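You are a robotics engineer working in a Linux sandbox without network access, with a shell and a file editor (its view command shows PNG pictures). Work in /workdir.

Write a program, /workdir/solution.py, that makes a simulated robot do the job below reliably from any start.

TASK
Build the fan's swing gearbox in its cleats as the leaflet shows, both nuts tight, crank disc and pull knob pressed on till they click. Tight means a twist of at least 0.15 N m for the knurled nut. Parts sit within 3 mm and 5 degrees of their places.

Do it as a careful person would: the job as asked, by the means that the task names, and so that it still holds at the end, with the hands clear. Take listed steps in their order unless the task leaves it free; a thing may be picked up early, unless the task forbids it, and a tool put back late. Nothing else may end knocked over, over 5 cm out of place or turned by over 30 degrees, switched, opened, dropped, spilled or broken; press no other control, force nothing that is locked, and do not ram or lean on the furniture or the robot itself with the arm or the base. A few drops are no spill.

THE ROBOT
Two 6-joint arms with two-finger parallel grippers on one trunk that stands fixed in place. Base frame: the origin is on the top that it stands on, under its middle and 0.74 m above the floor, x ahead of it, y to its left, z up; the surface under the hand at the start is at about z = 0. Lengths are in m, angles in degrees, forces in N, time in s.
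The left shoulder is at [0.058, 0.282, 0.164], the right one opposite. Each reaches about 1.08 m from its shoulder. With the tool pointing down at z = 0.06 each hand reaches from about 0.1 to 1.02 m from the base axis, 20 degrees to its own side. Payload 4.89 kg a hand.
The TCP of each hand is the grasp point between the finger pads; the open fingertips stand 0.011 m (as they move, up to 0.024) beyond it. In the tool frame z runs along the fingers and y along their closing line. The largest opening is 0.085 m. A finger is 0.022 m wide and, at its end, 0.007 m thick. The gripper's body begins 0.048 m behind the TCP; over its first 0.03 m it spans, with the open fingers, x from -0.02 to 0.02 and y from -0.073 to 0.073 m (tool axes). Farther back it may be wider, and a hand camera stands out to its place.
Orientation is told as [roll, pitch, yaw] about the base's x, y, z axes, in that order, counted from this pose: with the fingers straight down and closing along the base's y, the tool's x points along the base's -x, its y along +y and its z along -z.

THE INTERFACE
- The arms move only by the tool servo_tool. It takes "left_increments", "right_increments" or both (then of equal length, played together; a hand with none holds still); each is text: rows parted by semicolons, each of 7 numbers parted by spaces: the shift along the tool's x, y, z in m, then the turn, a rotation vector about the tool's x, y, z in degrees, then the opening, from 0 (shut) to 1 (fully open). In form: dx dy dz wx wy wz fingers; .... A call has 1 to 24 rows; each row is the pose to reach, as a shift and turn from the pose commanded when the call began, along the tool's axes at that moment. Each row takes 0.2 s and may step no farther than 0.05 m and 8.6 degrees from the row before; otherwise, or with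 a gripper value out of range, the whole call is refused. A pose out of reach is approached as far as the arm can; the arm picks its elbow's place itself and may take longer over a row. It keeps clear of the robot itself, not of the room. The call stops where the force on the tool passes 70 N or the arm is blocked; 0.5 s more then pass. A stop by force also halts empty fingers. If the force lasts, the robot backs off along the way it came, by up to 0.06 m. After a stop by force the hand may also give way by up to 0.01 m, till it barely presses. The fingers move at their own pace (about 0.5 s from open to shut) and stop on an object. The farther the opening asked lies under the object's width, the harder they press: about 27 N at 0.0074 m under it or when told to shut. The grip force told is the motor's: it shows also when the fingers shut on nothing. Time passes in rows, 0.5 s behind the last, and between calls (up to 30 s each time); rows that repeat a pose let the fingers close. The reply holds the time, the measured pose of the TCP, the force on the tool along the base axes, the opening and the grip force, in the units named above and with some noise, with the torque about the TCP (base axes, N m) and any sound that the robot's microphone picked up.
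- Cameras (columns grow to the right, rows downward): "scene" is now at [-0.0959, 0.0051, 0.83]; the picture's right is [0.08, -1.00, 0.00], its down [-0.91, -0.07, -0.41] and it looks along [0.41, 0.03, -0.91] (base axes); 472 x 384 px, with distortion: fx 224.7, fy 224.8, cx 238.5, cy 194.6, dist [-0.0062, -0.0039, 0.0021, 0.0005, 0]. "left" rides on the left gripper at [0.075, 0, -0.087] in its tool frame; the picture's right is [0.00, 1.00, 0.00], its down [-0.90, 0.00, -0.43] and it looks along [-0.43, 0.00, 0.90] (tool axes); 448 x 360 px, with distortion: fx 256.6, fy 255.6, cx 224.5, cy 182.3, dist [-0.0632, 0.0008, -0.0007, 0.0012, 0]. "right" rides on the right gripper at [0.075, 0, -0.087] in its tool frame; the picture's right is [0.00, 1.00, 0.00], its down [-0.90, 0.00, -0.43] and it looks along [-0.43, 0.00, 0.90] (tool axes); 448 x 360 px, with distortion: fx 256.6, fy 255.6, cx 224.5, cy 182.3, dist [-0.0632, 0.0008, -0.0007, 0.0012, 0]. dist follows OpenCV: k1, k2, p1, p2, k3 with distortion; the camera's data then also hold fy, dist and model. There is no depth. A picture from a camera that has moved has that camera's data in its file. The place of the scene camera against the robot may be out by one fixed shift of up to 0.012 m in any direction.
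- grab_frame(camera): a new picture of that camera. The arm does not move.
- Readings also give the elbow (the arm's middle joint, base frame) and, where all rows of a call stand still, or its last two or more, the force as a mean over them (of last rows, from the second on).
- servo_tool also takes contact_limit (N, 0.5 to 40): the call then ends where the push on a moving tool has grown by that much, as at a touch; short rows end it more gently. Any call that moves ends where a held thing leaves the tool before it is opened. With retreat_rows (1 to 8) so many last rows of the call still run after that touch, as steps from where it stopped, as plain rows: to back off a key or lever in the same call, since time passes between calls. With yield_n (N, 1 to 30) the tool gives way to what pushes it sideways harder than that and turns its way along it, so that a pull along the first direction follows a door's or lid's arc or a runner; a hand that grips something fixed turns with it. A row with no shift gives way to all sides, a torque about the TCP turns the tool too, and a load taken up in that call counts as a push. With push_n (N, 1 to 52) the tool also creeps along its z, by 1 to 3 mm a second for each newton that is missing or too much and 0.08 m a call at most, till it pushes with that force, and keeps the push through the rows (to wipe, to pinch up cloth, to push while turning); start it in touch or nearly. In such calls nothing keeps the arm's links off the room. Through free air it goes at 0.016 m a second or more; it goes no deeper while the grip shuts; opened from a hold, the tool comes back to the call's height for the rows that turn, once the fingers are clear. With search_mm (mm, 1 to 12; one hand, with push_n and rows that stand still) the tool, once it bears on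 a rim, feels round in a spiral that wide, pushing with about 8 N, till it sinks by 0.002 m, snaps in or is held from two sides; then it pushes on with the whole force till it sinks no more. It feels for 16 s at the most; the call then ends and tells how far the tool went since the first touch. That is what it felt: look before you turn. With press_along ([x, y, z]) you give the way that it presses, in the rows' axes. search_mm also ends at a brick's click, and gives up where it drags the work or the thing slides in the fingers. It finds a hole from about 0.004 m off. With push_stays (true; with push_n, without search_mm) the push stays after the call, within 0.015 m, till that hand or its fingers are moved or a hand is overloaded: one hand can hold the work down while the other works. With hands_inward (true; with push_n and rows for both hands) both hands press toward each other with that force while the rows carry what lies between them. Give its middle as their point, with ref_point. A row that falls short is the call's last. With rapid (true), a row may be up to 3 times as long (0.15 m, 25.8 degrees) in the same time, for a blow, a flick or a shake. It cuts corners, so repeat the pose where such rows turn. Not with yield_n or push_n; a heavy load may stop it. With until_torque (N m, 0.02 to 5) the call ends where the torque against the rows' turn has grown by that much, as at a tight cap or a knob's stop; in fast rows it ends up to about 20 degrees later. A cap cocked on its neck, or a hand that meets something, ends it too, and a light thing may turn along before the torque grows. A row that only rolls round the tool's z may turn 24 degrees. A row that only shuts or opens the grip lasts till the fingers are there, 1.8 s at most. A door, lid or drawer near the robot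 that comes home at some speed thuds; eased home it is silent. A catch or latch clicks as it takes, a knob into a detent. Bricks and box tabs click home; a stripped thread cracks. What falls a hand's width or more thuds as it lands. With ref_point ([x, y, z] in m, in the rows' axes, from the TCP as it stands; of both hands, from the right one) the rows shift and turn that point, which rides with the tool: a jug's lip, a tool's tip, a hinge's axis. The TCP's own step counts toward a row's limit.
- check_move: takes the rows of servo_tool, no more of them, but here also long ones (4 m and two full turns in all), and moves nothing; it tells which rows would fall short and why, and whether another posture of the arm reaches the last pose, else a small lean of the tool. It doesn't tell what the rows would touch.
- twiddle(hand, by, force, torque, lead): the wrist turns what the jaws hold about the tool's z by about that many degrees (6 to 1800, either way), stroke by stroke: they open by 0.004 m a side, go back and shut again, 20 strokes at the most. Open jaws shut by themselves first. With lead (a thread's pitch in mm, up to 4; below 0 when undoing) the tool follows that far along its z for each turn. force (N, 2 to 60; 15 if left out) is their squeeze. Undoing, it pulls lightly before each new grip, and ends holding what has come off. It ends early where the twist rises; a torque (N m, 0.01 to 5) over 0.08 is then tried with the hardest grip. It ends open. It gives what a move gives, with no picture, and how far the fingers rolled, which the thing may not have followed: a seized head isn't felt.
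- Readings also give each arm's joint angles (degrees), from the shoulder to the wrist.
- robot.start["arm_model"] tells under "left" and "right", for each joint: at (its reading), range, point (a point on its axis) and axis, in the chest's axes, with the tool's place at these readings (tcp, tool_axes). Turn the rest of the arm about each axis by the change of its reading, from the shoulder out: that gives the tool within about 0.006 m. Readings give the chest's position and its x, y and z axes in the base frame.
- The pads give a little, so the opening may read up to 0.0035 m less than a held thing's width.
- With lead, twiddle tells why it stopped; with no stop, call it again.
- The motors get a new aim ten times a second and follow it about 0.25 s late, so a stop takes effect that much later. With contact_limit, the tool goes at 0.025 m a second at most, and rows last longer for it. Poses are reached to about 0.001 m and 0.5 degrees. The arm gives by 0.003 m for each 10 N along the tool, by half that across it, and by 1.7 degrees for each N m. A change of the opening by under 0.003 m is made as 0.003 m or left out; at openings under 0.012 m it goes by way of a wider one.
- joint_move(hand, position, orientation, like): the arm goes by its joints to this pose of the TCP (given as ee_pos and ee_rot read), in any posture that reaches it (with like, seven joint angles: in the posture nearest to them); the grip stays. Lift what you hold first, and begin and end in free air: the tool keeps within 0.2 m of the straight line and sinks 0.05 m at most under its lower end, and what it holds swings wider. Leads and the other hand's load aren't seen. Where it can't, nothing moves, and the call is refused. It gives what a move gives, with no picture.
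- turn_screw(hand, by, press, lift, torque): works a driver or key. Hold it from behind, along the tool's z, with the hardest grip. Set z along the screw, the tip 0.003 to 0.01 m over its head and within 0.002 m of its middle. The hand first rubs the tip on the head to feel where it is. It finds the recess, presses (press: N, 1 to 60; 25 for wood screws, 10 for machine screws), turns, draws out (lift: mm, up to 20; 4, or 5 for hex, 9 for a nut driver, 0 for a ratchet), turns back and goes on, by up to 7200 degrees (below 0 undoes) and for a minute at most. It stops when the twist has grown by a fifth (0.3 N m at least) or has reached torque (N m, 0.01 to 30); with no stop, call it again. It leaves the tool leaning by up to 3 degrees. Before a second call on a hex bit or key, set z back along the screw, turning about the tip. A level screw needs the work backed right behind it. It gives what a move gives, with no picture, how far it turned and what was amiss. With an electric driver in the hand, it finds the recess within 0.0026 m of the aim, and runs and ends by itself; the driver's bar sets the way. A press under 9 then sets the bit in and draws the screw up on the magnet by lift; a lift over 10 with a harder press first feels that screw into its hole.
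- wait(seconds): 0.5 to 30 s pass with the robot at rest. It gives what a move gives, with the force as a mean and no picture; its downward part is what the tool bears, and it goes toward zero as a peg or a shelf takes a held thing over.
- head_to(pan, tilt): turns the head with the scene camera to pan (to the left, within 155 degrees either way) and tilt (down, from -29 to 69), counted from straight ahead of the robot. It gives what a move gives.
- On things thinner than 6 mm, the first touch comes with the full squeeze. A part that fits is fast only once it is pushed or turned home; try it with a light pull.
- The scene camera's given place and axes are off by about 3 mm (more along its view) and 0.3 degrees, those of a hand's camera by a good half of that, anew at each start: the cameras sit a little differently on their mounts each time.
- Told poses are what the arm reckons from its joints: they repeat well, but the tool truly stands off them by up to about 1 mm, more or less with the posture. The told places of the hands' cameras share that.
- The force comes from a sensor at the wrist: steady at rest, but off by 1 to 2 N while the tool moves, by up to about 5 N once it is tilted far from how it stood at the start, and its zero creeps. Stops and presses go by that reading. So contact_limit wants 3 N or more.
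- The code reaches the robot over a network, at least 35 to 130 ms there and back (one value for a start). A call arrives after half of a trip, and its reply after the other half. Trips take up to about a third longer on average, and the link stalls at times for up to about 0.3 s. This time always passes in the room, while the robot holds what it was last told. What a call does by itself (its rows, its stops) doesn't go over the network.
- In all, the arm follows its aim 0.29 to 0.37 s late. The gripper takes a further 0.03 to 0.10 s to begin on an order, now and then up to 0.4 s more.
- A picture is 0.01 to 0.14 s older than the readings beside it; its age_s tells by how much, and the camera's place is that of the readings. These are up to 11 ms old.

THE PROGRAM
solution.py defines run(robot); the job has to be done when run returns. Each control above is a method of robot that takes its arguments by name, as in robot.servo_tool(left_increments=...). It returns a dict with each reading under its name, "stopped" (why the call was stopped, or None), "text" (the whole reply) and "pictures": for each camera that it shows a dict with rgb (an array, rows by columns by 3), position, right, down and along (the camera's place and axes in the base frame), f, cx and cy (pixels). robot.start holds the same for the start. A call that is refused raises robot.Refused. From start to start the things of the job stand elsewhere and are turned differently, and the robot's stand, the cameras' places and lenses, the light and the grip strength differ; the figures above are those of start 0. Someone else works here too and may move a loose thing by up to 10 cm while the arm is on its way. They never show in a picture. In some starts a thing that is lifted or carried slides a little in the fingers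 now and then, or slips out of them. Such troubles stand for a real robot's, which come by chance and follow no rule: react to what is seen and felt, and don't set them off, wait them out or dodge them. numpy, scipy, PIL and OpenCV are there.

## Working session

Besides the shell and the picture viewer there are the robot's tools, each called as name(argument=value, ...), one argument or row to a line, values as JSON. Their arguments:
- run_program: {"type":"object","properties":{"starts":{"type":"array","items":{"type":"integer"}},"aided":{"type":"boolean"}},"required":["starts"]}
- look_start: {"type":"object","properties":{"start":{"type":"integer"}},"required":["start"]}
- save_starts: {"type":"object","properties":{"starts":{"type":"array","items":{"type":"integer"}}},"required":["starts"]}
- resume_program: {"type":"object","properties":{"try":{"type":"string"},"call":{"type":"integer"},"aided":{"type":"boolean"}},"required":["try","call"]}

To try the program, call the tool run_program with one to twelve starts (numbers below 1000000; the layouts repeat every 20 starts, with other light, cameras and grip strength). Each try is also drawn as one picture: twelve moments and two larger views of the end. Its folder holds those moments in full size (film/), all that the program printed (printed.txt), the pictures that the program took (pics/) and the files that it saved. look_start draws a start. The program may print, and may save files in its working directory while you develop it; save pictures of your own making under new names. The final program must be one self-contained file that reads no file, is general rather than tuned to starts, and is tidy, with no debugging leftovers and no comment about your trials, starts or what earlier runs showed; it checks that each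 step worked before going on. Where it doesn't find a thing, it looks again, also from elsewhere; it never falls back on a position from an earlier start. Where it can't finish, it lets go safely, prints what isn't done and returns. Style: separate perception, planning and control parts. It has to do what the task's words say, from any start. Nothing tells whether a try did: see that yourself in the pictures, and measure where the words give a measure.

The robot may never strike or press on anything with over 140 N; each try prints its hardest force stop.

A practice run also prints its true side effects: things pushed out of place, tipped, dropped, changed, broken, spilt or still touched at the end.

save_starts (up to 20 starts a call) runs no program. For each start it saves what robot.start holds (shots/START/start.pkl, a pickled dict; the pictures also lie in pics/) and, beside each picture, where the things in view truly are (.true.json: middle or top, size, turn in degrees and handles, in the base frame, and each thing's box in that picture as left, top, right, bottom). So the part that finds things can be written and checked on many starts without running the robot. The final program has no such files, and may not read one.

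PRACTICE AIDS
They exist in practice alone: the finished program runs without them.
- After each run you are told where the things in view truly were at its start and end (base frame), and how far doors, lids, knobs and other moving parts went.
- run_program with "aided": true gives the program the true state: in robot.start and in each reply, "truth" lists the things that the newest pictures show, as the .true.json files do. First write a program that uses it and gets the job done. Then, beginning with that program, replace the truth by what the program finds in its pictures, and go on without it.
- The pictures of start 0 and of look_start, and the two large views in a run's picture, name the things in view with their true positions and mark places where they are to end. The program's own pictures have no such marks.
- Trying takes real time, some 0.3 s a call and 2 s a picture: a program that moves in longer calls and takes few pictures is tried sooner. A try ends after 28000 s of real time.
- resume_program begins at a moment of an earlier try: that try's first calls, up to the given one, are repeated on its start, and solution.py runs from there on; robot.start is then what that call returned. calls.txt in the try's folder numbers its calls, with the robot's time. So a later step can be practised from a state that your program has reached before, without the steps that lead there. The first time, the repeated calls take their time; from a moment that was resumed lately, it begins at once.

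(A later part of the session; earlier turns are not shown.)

View /tmp/a.png

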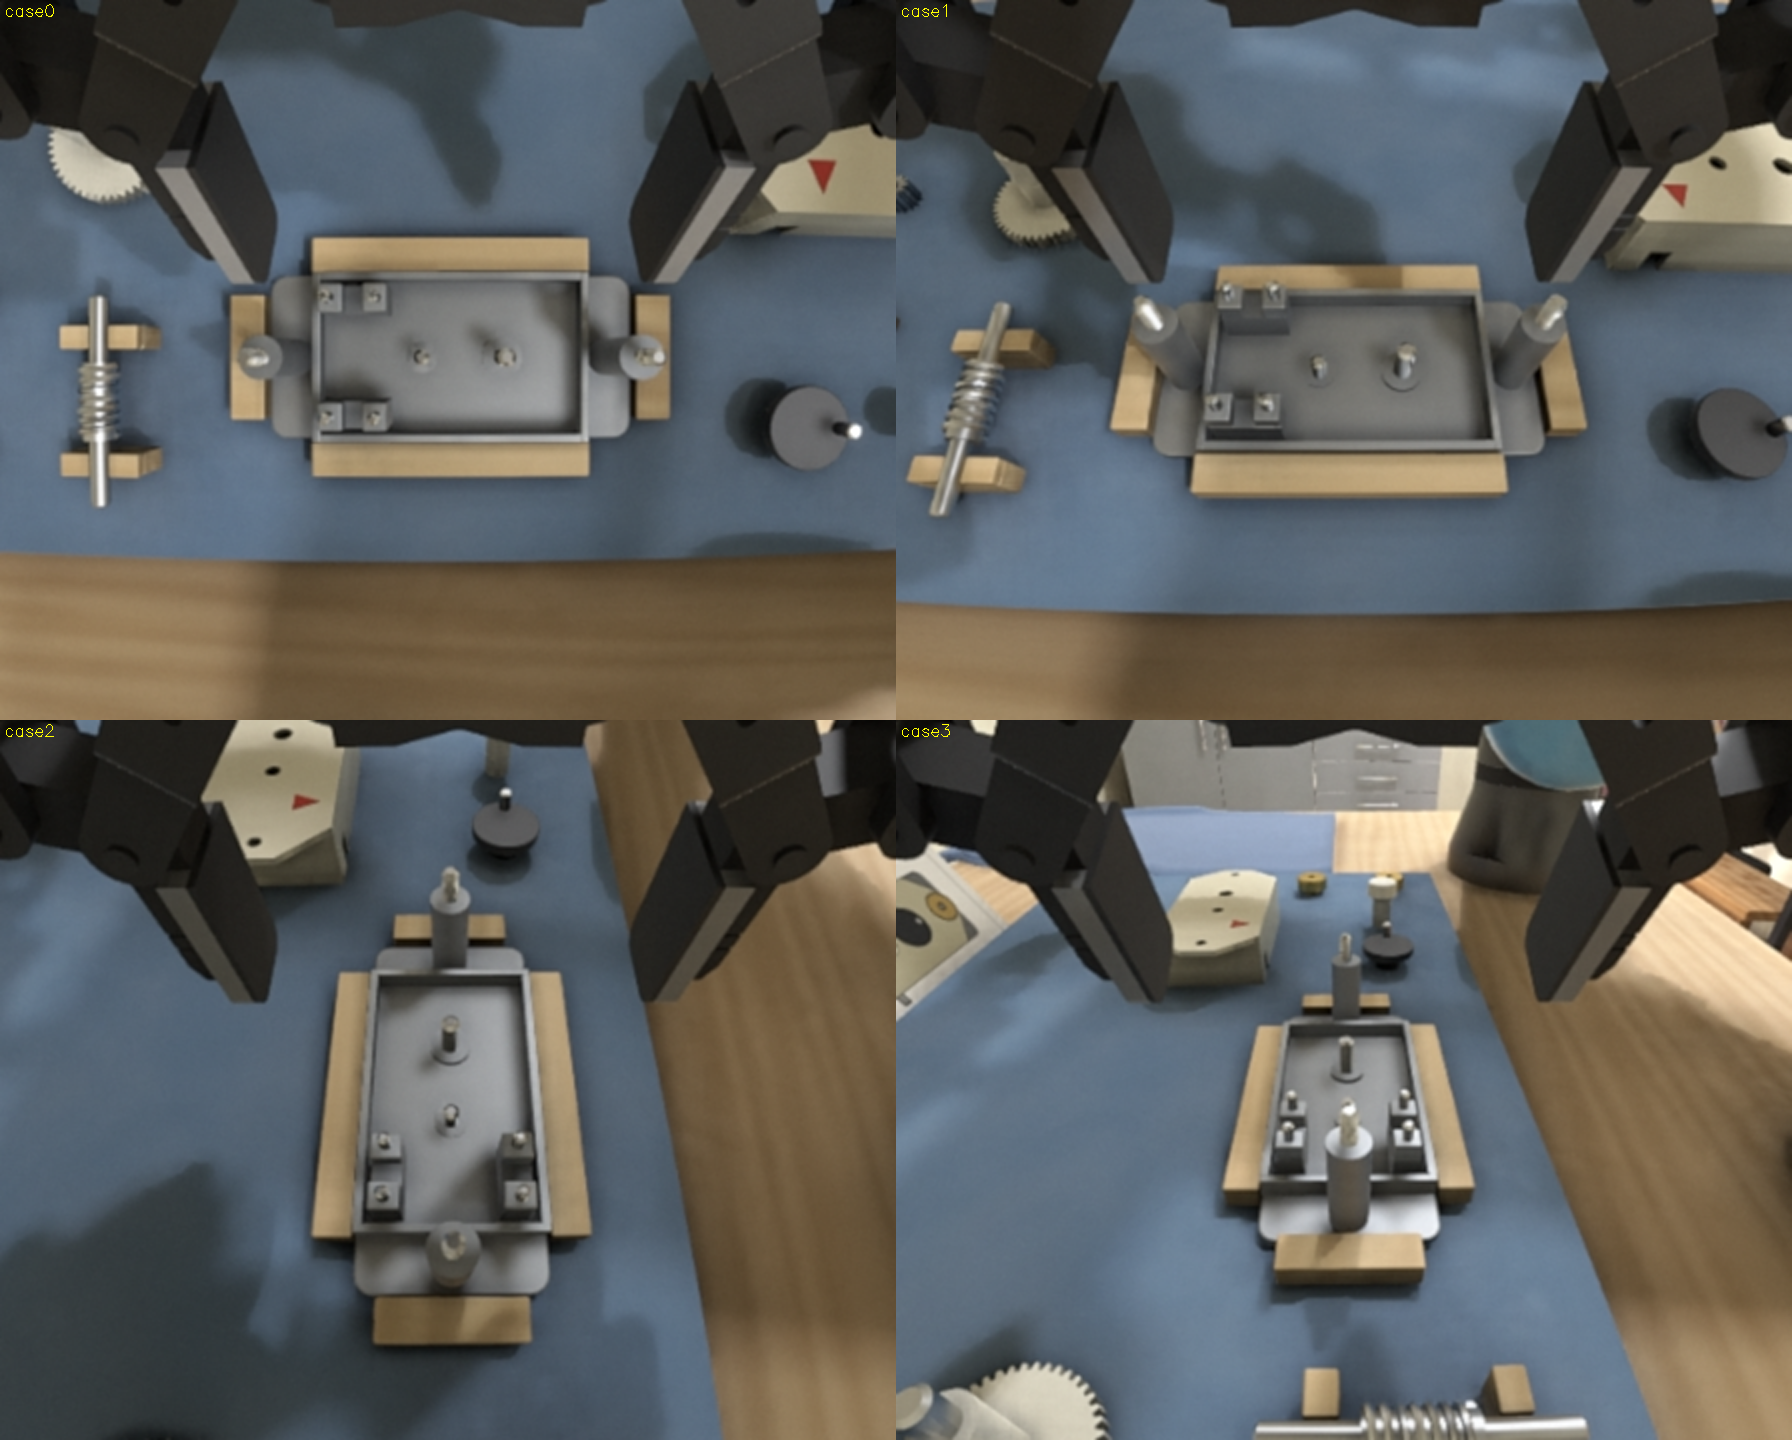

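View /tmp/b.png

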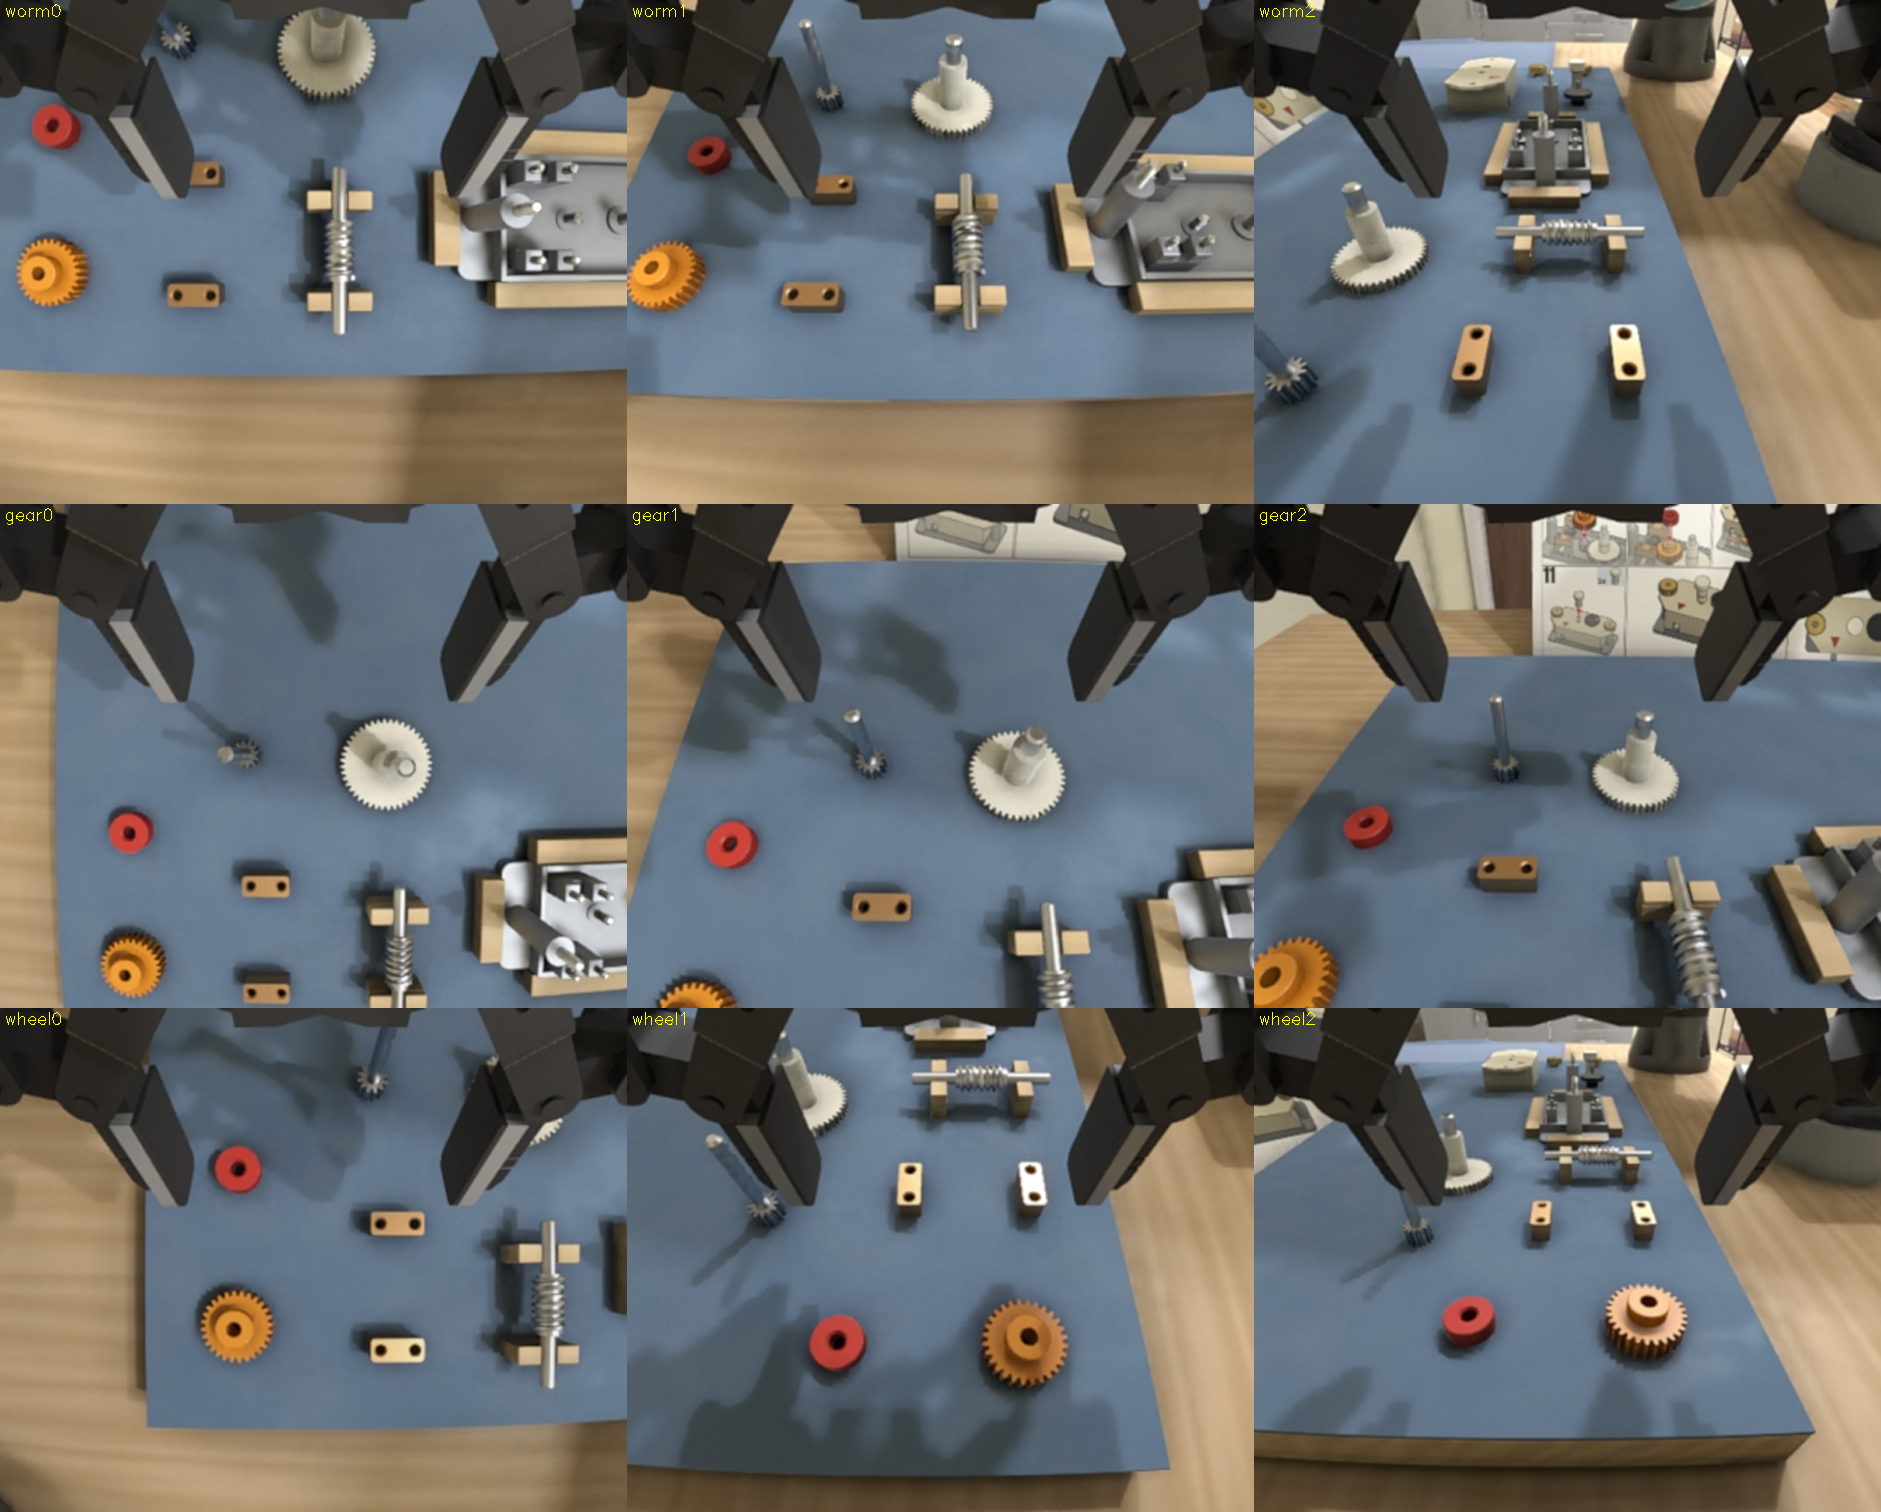

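View /tmp/c.png

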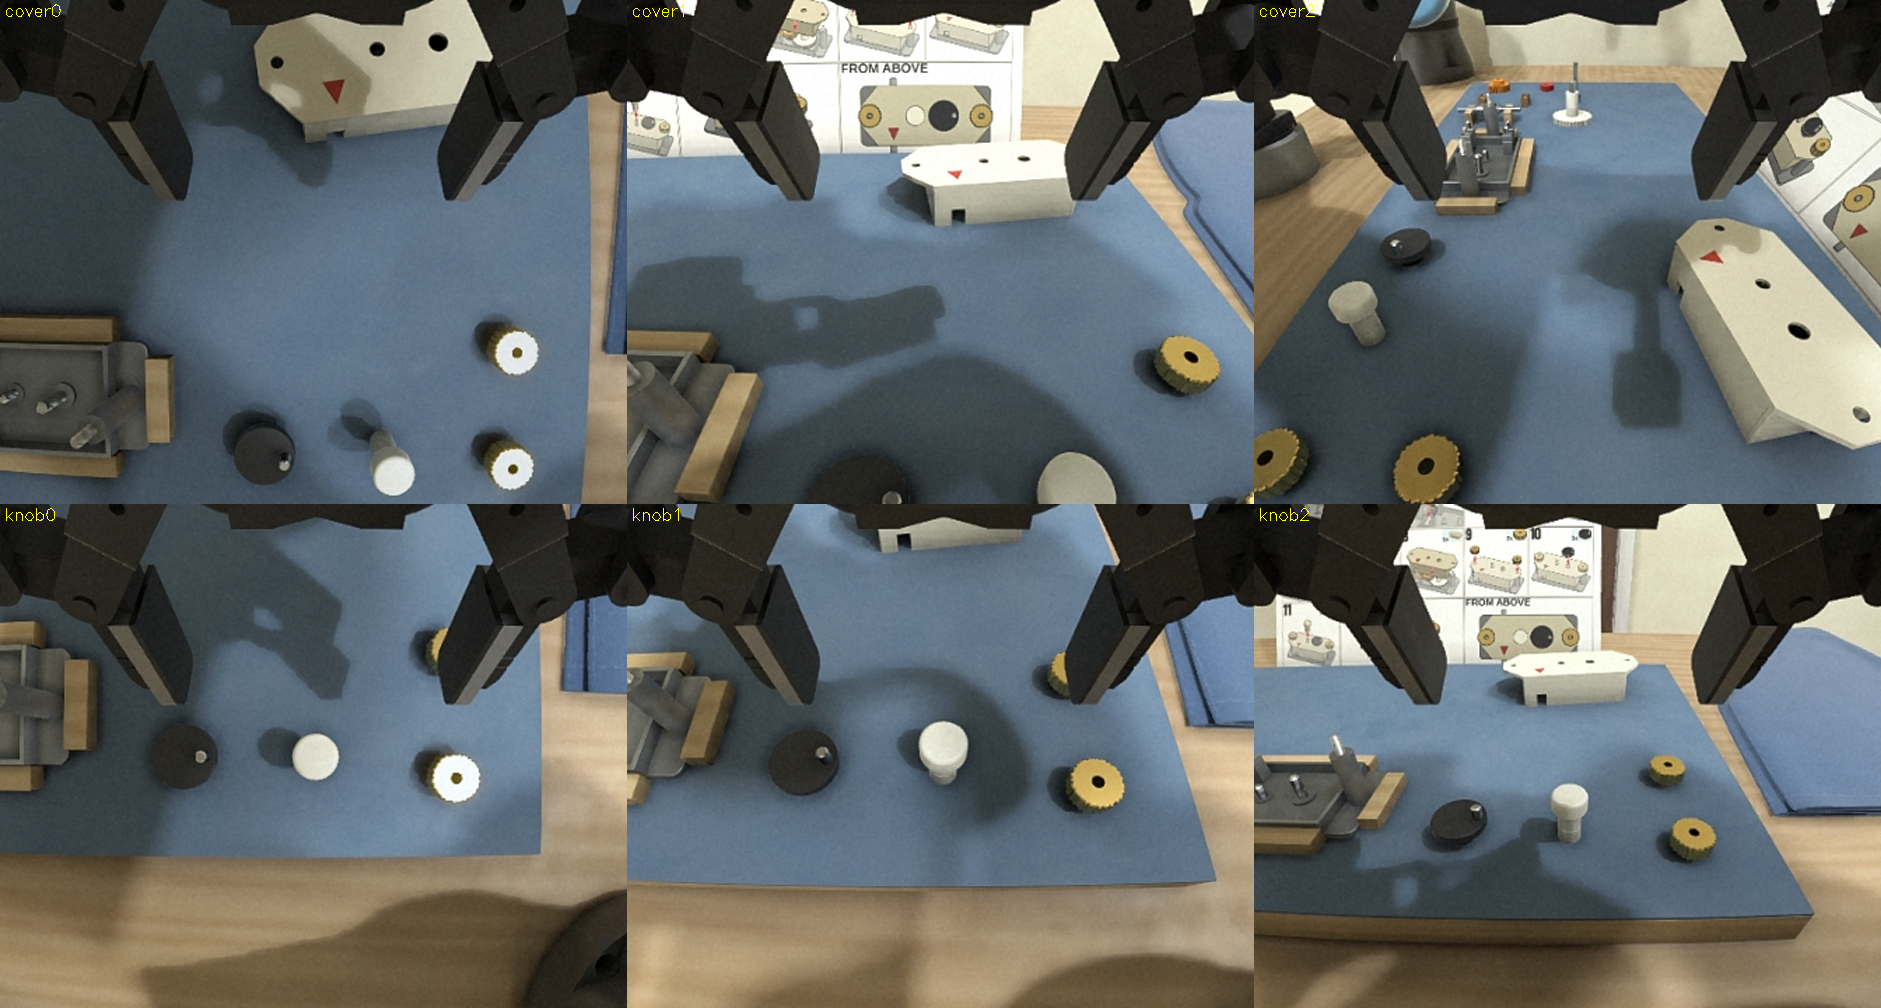

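View /workdir/runs/004_start0/film.png

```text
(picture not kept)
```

```bash
cd /workdir; cat > dev/geo.py <<'E'
import numpy as np, cv2, pickle
from scipy.spatial.transform import Rotation as Rot
DOWN = np.diag([-1.0, 1.0, -1.0])
def rpy(r=0,p=0,y=0): return Rot.from_euler('xyz',[r,p,y],degrees=True).as_matrix()@DOWN
def rz(a): return Rot.from_euler('z',a,degrees=True).as_matrix()
class Cam:
    def __init__(s,d):
        p=d['pic']; s.rgb=p['rgb']; s.pos=np.array(p['position'])*1000
        A=np.array([p['right'],p['down'],p['along']]).T; s.R=Rot.from_matrix(A).as_matrix()
        s.pos0,s.R0=s.pos.copy(),s.R.copy()
        s.f=np.array([p['f'],p['fy']]); s.c=np.array([p['cx'],p['cy']]); s.dist=np.array(p['dist'],float)
        s.tp=np.array(d['pos'])*1000; s.tR=rpy(*d['rot']); s.w=d['w']*1000
    def corr(s,x):
        s.pos=s.pos0+s.R0@x[:3]; s.R=s.R0@Rot.from_rotvec(np.radians(x[3:6])).as_matrix(); return s
    def proj(s,P):
        q=(np.asarray(P,float)-s.pos)@s.R; x=q[...,0]/q[...,2]; y=q[...,1]/q[...,2]
        k1,k2,p1,p2,k3=s.dist; r2=x*x+y*y; g=1+r2*(k1+r2*(k2+r2*k3))
        return np.stack([x*g+2*p1*x*y+p2*(r2+2*x*x),y*g+p1*(r2+2*y*y)+2*p2*x*y],-1)*s.f+s.c
    def ray(s,uv):
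        K=np.array([[s.f[0],0,s.c[0]],[0,s.f[1],s.c[1]],[0,0,1]])
        n=cv2.undistortPoints(np.asarray(uv,float).reshape(-1,1,2),K,s.dist).reshape(-1,2)
        return np.c_[n,np.ones(len(n))]@s.R.T
def load(f): return Cam(pickle.load(open(f,'rb')))
def rect(cam,o,ex,ey,w,h,res):
    xs=np.arange(-w,w,res); ys=np.arange(h,-h,-res)
    P=np.array(o)+xs[None,:,None]*np.array(ex)+ys[:,None,None]*np.array(ey)
    uv=cam.proj(P).astype(np.float32)
    return cv2.remap(cam.rgb,uv[...,0],uv[...,1],cv2.INTER_CUBIC)
E
cat > /tmp/t.py <<'E'
import sys; sys.path.insert(0,'dev')
from geo import *
r='runs/004_start0/'
for k in range(6):
    c=load(r+f'case{k}.pkl'); print(c.tR.T@(c.pos-c.tp), Rot.from_matrix(c.tR.T@c.R).as_euler('xyz',degrees=True))
ims=[]
for k in (1,4,5,3):
    c=load(r+f'case{k}.pkl'); u,v=c.proj([242,-35,40]).astype(int)
    im=c.rgb[::-1,::-1,::-1]; u=447-u; v=359-v
    w,h=(125,65) if k in(1,5) else (70,130)
    ims.append(cv2.resize(np.ascontiguousarray(im[v-h:v+h,u-w:u+w]),None,fx=5,fy=5,interpolation=cv2.INTER_CUBIC))
cv2.imwrite('/tmp/a.png',np.hstack([np.vstack([ims[0],ims[2]]),ims[1]]))
E
python3 /tmp/t.py
```

```text
[ 75.32816443   1.20085713 -87.10462436] [-2.54681688e+01 -2.10106431e-02  8.99590908e+01]
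[ 75.24548329   1.43159578 -87.23146094] [-2.54298167e+01 -2.97402169e-02  8.99684309e+01]
[ 75.84804068  -0.35207454 -87.13203067] [-2.54606444e+01 -3.11579418e-02  8.99931992e+01]
[ 76.09701188  -0.31107752 -87.58354876] [-2.55330851e+01  1.70611100e-02  8.99851935e+01]
[ 73.95318955   0.42368493 -87.37045408] [-2.54681554e+01 -3.71940543e-02  8.99640969e+01]
[ 75.40316687   1.13134913 -87.53829148] [-2.54404516e+01  4.69209358e-02  8.99560149e+01]
```

View /tmp/a.png

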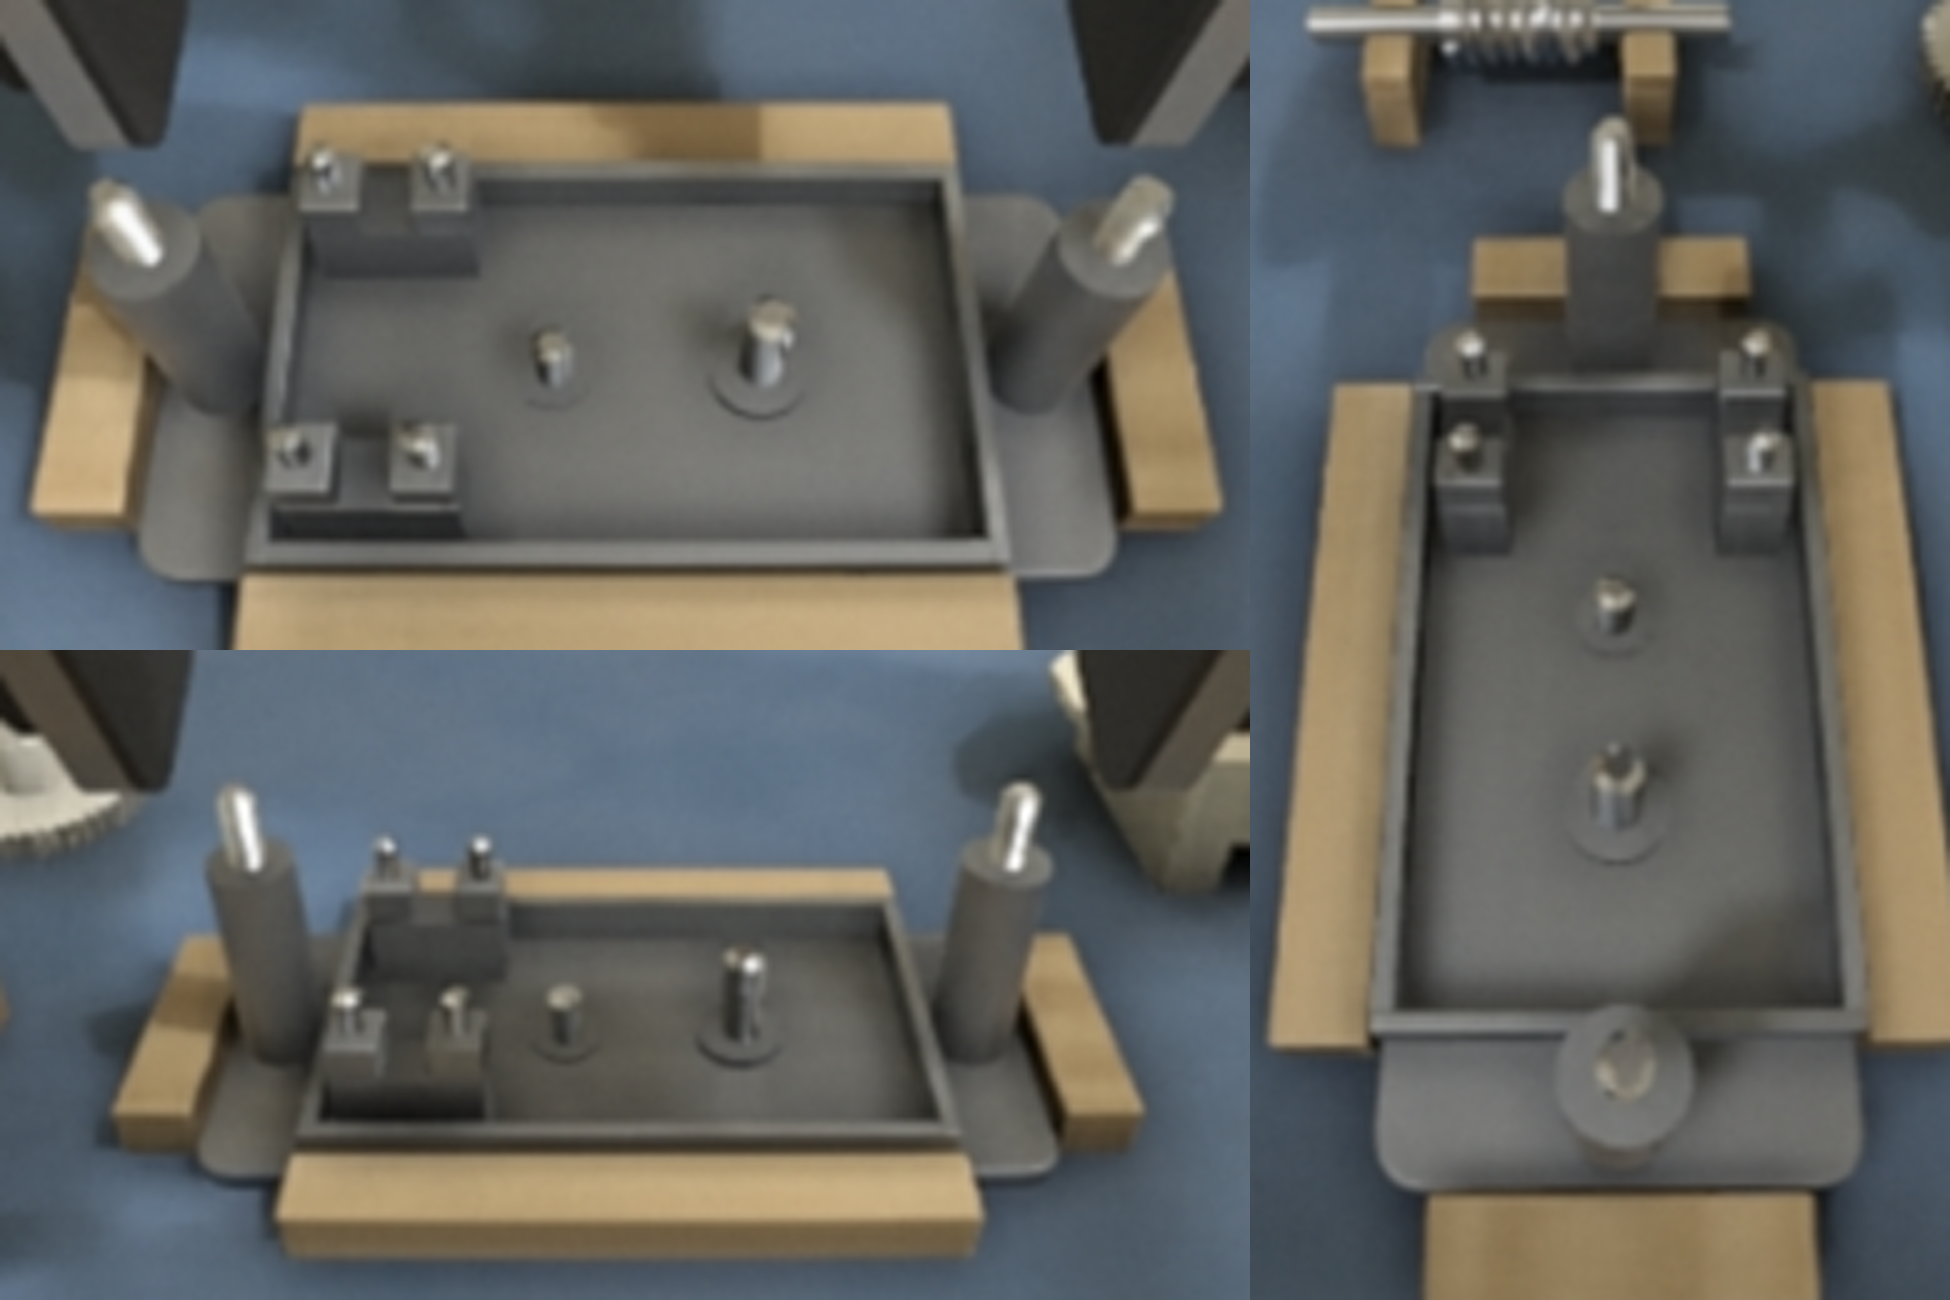

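```bash
cd /workdir; cat >> dev/geo.py <<'E'

# ---- parametric solids for measuring (dev only)
from scipy.ndimage import map_coordinates
def box(x0,x1,y0,y1,z0,z1,tag='',edges='tbv'):
    return ('prism',np.array([[x0,y0],[x1,y0],[x1,y1],[x0,y1]],float),z0,z1,tag,edges)
def prism(poly,z0,z1,tag='',edges='tbv'): return ('prism',np.array(poly,float),z0,z1,tag,edges)
def cyl(x,y,r,z0,z1,tag='',edges='tbv'): return ('cyl',np.array([x,y,r],float),z0,z1,tag,edges)
def samples(model,eye,counts=None,sp=1.5):
    P=[];T=[];C=[];I=[]; k=0
    def n_(L):
        nonlocal k
        n=counts[k] if counts else max(1,int(L/sp)); k+=1; C.append(n); return n
    def line(a,b,i):
        a=np.array(a);b=np.array(b);L=np.linalg.norm(b-a); n=n_(L-1.5)
        t=(np.arange(n)+.5)/n; m=min(.75/L,.3); t=m+t*(1-2*m)
        P.append(a+t[:,None]*(b-a)); T.append(np.tile((b-a)/L,(n,1))); I.append(np.full(n,i))
    for i,(kind,g,z0,z1,tag,ed) in enumerate(model):
        zs=[z for z,e in((z1,'t'),(z0,'b')) if e in ed]
        if kind=='prism':
            for a,b in zip(g,np.roll(g,-1,0)):
                for z in zs: line([*a,z],[*b,z],i)
                if 'v' in ed: line([*a,z0],[*a,z1],i)
        else:
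            for z in zs:
                n=n_(max(2*np.pi*g[2],12*sp)); a=np.arange(n)*2*np.pi/n
                P.append(np.c_[g[0]+g[2]*np.cos(a),g[1]+g[2]*np.sin(a),np.full(n,z)]); T.append(np.c_[-np.sin(a),np.cos(a),0*a]); I.append(np.full(n,i))
            if 'v' in ed:
                d=eye[:2]-g[:2]; D=np.linalg.norm(d); a0=np.arctan2(d[1],d[0]); da=np.arccos(min(1,g[2]/D))
                for a in(a0-da,a0+da):
                    q=g[:2]+g[2]*np.array([np.cos(a),np.sin(a)]); line([*q,z0],[*q,z1],i)
    return np.vstack(P),np.vstack(T),np.concatenate(I),C
def hidden(model,eye,P,eps=0.15):
    d=eye-P; d/=np.linalg.norm(d,axis=1)[:,None]; H=np.zeros(len(P),bool)
    with np.errstate(all='ignore'):
      for kind,g,z0,z1,tag,ed in model:
        if z1-z0<2*eps: continue
        a=(z0+eps-P[:,2])/d[:,2]; b=(z1-eps-P[:,2])/d[:,2]; lo=np.maximum(np.minimum(a,b),0); hi=np.maximum(a,b)
        if kind=='prism':
            e=np.roll(g,-1,0)-g; n=np.c_[e[:,1],-e[:,0]]; n/=np.linalg.norm(n,axis=1)[:,None]
            s=P[:,:2]@n.T-(n*g).sum(1)+eps; v=d[:,:2]@n.T; t=-s/v
            lo=np.maximum(lo,np.where(v<0,t,-1e9).max(1)); hi=np.minimum(hi,np.where(v>0,t,1e9).min(1))
        else:
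            q=P[:,:2]-g[:2]; A=(d[:,:2]**2).sum(1); B=(q*d[:,:2]).sum(1); D=B*B-A*((q*q).sum(1)-(g[2]-eps)**2)
            sq=np.sqrt(np.maximum(D,0)); lo=np.maximum(lo,(-B-sq)/A); hi=np.where(D>0,np.minimum(hi,(-B+sq)/A),-1)
        H|=hi>lo
    return H
def finger_mask(cam):
    g=cv2.GaussianBlur(cam.rgb,(0,0),1).astype(int)
    m=np.zeros(g.shape[:2],np.uint8)
    if cam.w>80:
        for poly in([(0,285),(60,285),(90,240),(105,215),(136,215),(138,260),(112,322),(100,360),(0,360)],):
            p=np.array(poly); cv2.fillPoly(m,[p],1); p=p.copy(); p[:,0]=447-p[:,0]; cv2.fillPoly(m,[p],1)
    m[342:]=1
    return cv2.dilate(m,np.ones((7,7)))>0
def search(cam,uv,n,rng):
    if not hasattr(cam,'im'): cam.im=cam.rgb.astype(np.float32)
    t=np.arange(-rng-.75,rng+.76,.25); tg=np.c_[-n[:,1],n[:,0]]
    prof=0
    for o in(-.7,0,.7):
        Q=(uv[:,None]+t[None,:,None]*n[:,None]+o*tg[:,None]).astype(np.float32)
        prof=prof+cv2.remap(cam.im,Q[...,0],Q[...,1],cv2.INTER_CUBIC)/3
    g=np.linalg.norm(prof[:,4:]-prof[:,:-4],axis=2); t=t[2:-2]
    pk=(g[:,1:-1]>=g[:,:-2])&(g[:,1:-1]>g[:,2:])
    sc=np.where(pk,np.sqrt(g[:,1:-1])*np.exp(-.5*(t[1:-1]/(rng*.6))**2),0); k=sc.argmax(1)+1; i=np.arange(len(uv))
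    a,b,c=g[i,k-1],g[i,k],g[i,k+1]
    off=t[k]+.25*.5*(a-c)/np.minimum(a-2*b+c,-1e-6)
    ok=sc.max(1)>0
    return np.where(ok,off,0),np.where(ok,b,0)
from scipy.optimize import least_squares
def bundle(cams,build,par,free,setcam,rngs=(4,3,2,2,1.5,1.5),prior={},verbose=True):
    """build(par)->list of (model,R,t)"""
    par=dict(par); p0=dict(par)
    for rng in rngs:
        obs=[]
        for ci,c in enumerate(cams):
            setcam(c,par,ci); fm=finger_mask(c)
            for oi,(model,R,t) in enumerate(build(par)):
                eye=R.T@(c.pos-t); P,T,I,C=samples(model,eye)
                uv=c.proj(P@R.T+t); tg=c.proj((P+.1*T)@R.T+t)-uv; L=np.linalg.norm(tg,axis=1); tg/=L[:,None]; n=np.c_[-tg[:,1],tg[:,0]]
                ok=~hidden(model,eye,P)&(uv>4).all(1)&(uv<[443,355]).all(1)&(L>.04)&((P@R.T+t-c.pos)@c.R[:,2]>20)
                ok[ok]&=~fm[uv[ok,1].astype(int),uv[ok,0].astype(int)]
                if not ok.any(): continue
                off,g=search(c,uv[ok],n[ok],rng)
                obs.append((ci,oi,C,ok,uv[ok]+off[:,None]*n[ok],n[ok],np.clip((g-6)/20,0,1),I[ok]))
        def res(x):
            q=dict(par); q.update(zip(free,x)); B=build(q); out=[]
            for ci,oi,C,ok,tgt,n,w,I in obs:
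                c=cams[ci]; setcam(c,q,ci); model,R,t=B[oi]
                P=samples(model,R.T@(c.pos-t),C)[0][ok]
                out.append(((c.proj(P@R.T+t)-tgt)*n).sum(1)*w)
            out.append([(q[k]-p0[k])*prior.get(k,0.05) for k in free])
            return np.concatenate(out)
        s=least_squares(res,[par[k] for k in free],loss='soft_l1' if rng>2.5 else 'cauchy',f_scale=rng/6,max_nfev=6,diff_step=None)
        par.update(zip(free,s.x))
    for ci,c in enumerate(cams): setcam(c,par,ci)
    if verbose:
        r=s.fun[s.fun!=0]; print('n',len(r),'med',np.median(abs(r)).round(3),'cost',round(s.cost,1)); print({k:round(float(par[k]),2) for k in free})
    return par
def draw(c,objs,sc=5,pad=8,rot=True):
    pts=[]
    for model,R,t in objs:
        eye=R.T@(c.pos-t); P,T,I,C=samples(model,eye,sp=.6); pts.append(c.proj(P[~hidden(model,eye,P)]@R.T+t))
    uv=np.vstack(pts); lo=np.clip(uv.min(0)-pad,0,[440,350]).astype(int); hi=np.clip(uv.max(0)+pad,lo+5,[448,360]).astype(int)
    im=cv2.resize(c.rgb[lo[1]:hi[1],lo[0]:hi[0],::-1].copy(),None,fx=sc,fy=sc,interpolation=cv2.INTER_CUBIC)
    for u,v in((uv-lo+.5)*sc-.5): cv2.circle(im,(int(round(u)),int(round(v))),1,(0,255,0),-1)
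    return im[::-1,::-1] if rot else im
def sheet(ims,W=1900):
    rows=[[]];w=0
    for i in ims:
        i=i[:,:W]
        if w+i.shape[1]>W: rows.append([]);w=0
        rows[-1].append(i);w+=i.shape[1]
    out=[]
    for r in rows:
        h=max(i.shape[0] for i in r); x=np.hstack([np.pad(i,((0,h-i.shape[0]),(0,0),(0,0))) for i in r]); out.append(np.pad(x,((0,0),(0,W-x.shape[1]),(0,0))))
    return np.vstack(out)
E
cat > dev/fitcase.py <<'E'
import sys; sys.path.insert(0,'dev')
from geo import *
r='runs/004_start0/'
cams=[load(r+f'case{k}.pkl') for k in range(6)]
def casem(p):
    g=type('G',(),p); m=[]
    for s in(-1,1):
        m.append(box(-g.cl,g.cl,*sorted([s*g.cy0,s*g.cy1]),0,g.ch,edges='tv'))
        m.append(box(*sorted([s*g.cx0,s*g.cx1]),-g.cs,g.cs,0,g.ch,edges='tv'))
        m.append(box(g.rx0,g.rx1,*sorted([s*(29-g.rt),s*29]),g.pz,g.rz,edges='t'))
        m.append(cyl(s*g.colx,0,g.colr,g.pz,g.colz)); m.append(cyl(s*g.colx,0,g.str,g.colz,g.stz,edges='v'))
        for t in(-1,1):
            m.append(box(*sorted([g.wx+t*g.sl,g.wx+t*g.sw]),s*g.sy-g.st,s*g.sy+g.st,g.sz0,g.sz,edges='t'))
            m.append(cyl(g.wx+t*g.px,s*g.sy,g.pr,g.sz,g.pinz,edges='v'))
        m.append(box(g.wx-g.sw,g.wx+g.sw,s*g.sy-g.st,s*g.sy+g.st,g.pz,g.sz0,edges='bv'))
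    m.append(box(g.rx0,g.rx0+g.rt,-26,26,g.pz,g.rz,edges='t')); m.append(box(g.rx1-g.rt,g.rx1,-26,26,g.pz,g.rz,edges='t'))
    m.append(prism([(64,-24),(64,24),(59,29),(-59,29),(-64,24),(-64,-24),(-59,-29),(59,-29)],0,g.pz,edges='t'))
    m+= [cyl(g.ax,0,g.ar,g.pz,g.az,edges='t'),cyl(g.ax,0,g.apr,g.az,g.apz,edges='v'),cyl(g.bx,0,g.br,g.pz,g.az,edges='t'),cyl(g.bx,0,g.bpr,g.az,g.bpz,edges='v')]
    return m
dims=dict(cl=47.5,cy0=29.5,cy1=41.5,ch=9,cx0=64.5,cx1=76.5,cs=21,rx0=-46,rx1=46,rt=3,pz=3,rz=12,colx=55,colr=6.5,colz=39,str=2.5,stz=51,wx=-31,sl=3.5,sw=11.5,sy=19,st=4.5,sz0=17,sz=23,px=7.5,pr=1.5,pinz=29,ax=-9,ar=5,az=4,apr=2,apz=13,bx=18,br=7,bpr=3,bpz=20)
par=dict(dims,X=242,Y=-35,Z=24,A=-90,h0=0,h1=0,h2=0,h3=0,h4=0,h5=0)
def build(p): return [(casem(p),rz(p['A']),np.array([p['X'],p['Y'],p['Z']]))]
MR=Rot.from_euler('xyz',[-25.46,0,90],degrees=True).as_matrix()
for c in cams: c.told=c.pos0.copy()
def setcam(c,p,i): c.corr(np.array([p[f'h{k}'] for k in range(6)]))
pose=['X','Y','Z','A']+[f'h{k}' for k in range(6)]
if __name__=='__main__':
    par=bundle(cams,build,par,pose,setcam,rngs=(6,4,3))
    free=pose+[k for k in dims if k not in('stz','pinz','apz','bpz')]
    par=bundle(cams,build,par,free,setcam,prior={'Z':30})
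    pickle.dump(par,open('/tmp/par.pkl','wb'))
    cv2.imwrite('/tmp/a.png',sheet([draw(cams[k],build(par),sc=4) for k in(0,1,5,2,3,4)]))
    bundle(cams,build,par,pose,setcam,rngs=(2,1.5))
    for c in cams: c.pos0=c.tp+c.tR@[75,0,-87]
    bundle(cams,build,par,pose,setcam,rngs=(4,3,2,1.5))
E
time python3 dev/fitcase.py
```

```text
n 7071 med 0.324 cost 911.9
{'X': 242.13, 'Y': -33.61, 'Z': 23.57, 'A': -90.1, 'h0': 1.53, 'h1': 0.65, 'h2': 1.57, 'h3': -0.19, 'h4': 0.13, 'h5': 0.31}
n 6623 med 0.133 cost 116.2
{'X': 242.15, 'Y': -33.63, 'Z': 123.79, 'A': -90.13, 'h0': 1.89, 'h1': 0.68, 'h2': 0.24, 'h3': -0.22, 'h4': 0.04, 'h5': 0.32, 'cl': 48.12, 'cy0': 29.63, 'cy1': 41.63, 'ch': -91.25, 'cx0': 64.88, 'cx1': 76.8, 'cs': 21.76, 'rx0': -47.11, 'rx1': 47.13, 'rt': 2.49, 'pz': -96.03, 'rz': -88.11, 'colx': 55.24, 'colr': 6.5, 'colz': -60.79, 'str': 2.43, 'wx': -31.62, 'sl': 3.38, 'sw': 10.94, 'sy': 19.06, 'st': 4.41, 'sz0': 13.82, 'sz': -76.92, 'px': 7.66, 'pr': 1.6, 'ax': -7.95, 'ar': 3.92, 'az': -95.79, 'apr': 2.09, 'bx': 17.95, 'br': 7.2, 'bpr': 2.53}
n 6538 med 0.145 cost 142.4
{'X': 242.16, 'Y': -33.63, 'Z': 123.79, 'A': -90.03, 'h0': 1.84, 'h1': 0.65, 'h2': 0.2, 'h3': -0.23, 'h4': 0.06, 'h5': 0.24}
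n 6487 med 0.162 cost 146.6
{'X': 242.52, 'Y': -34.72, 'Z': 123.84, 'A': -90.18, 'h0': 2.03, 'h1': 1.0, 'h2': -0.05, 'h3': -0.16, 'h4': 0.02, 'h5': 0.39}
real	0m26.798s
user	0m33.056s
sys	0m0.249s
```

View /tmp/a.png

```text
read_image /tmp/a.png failed: ret.returncode=1, ret.stderr=b'convert: the picture is 1900x6824 pixels; each side may be at most 4096\n'
```

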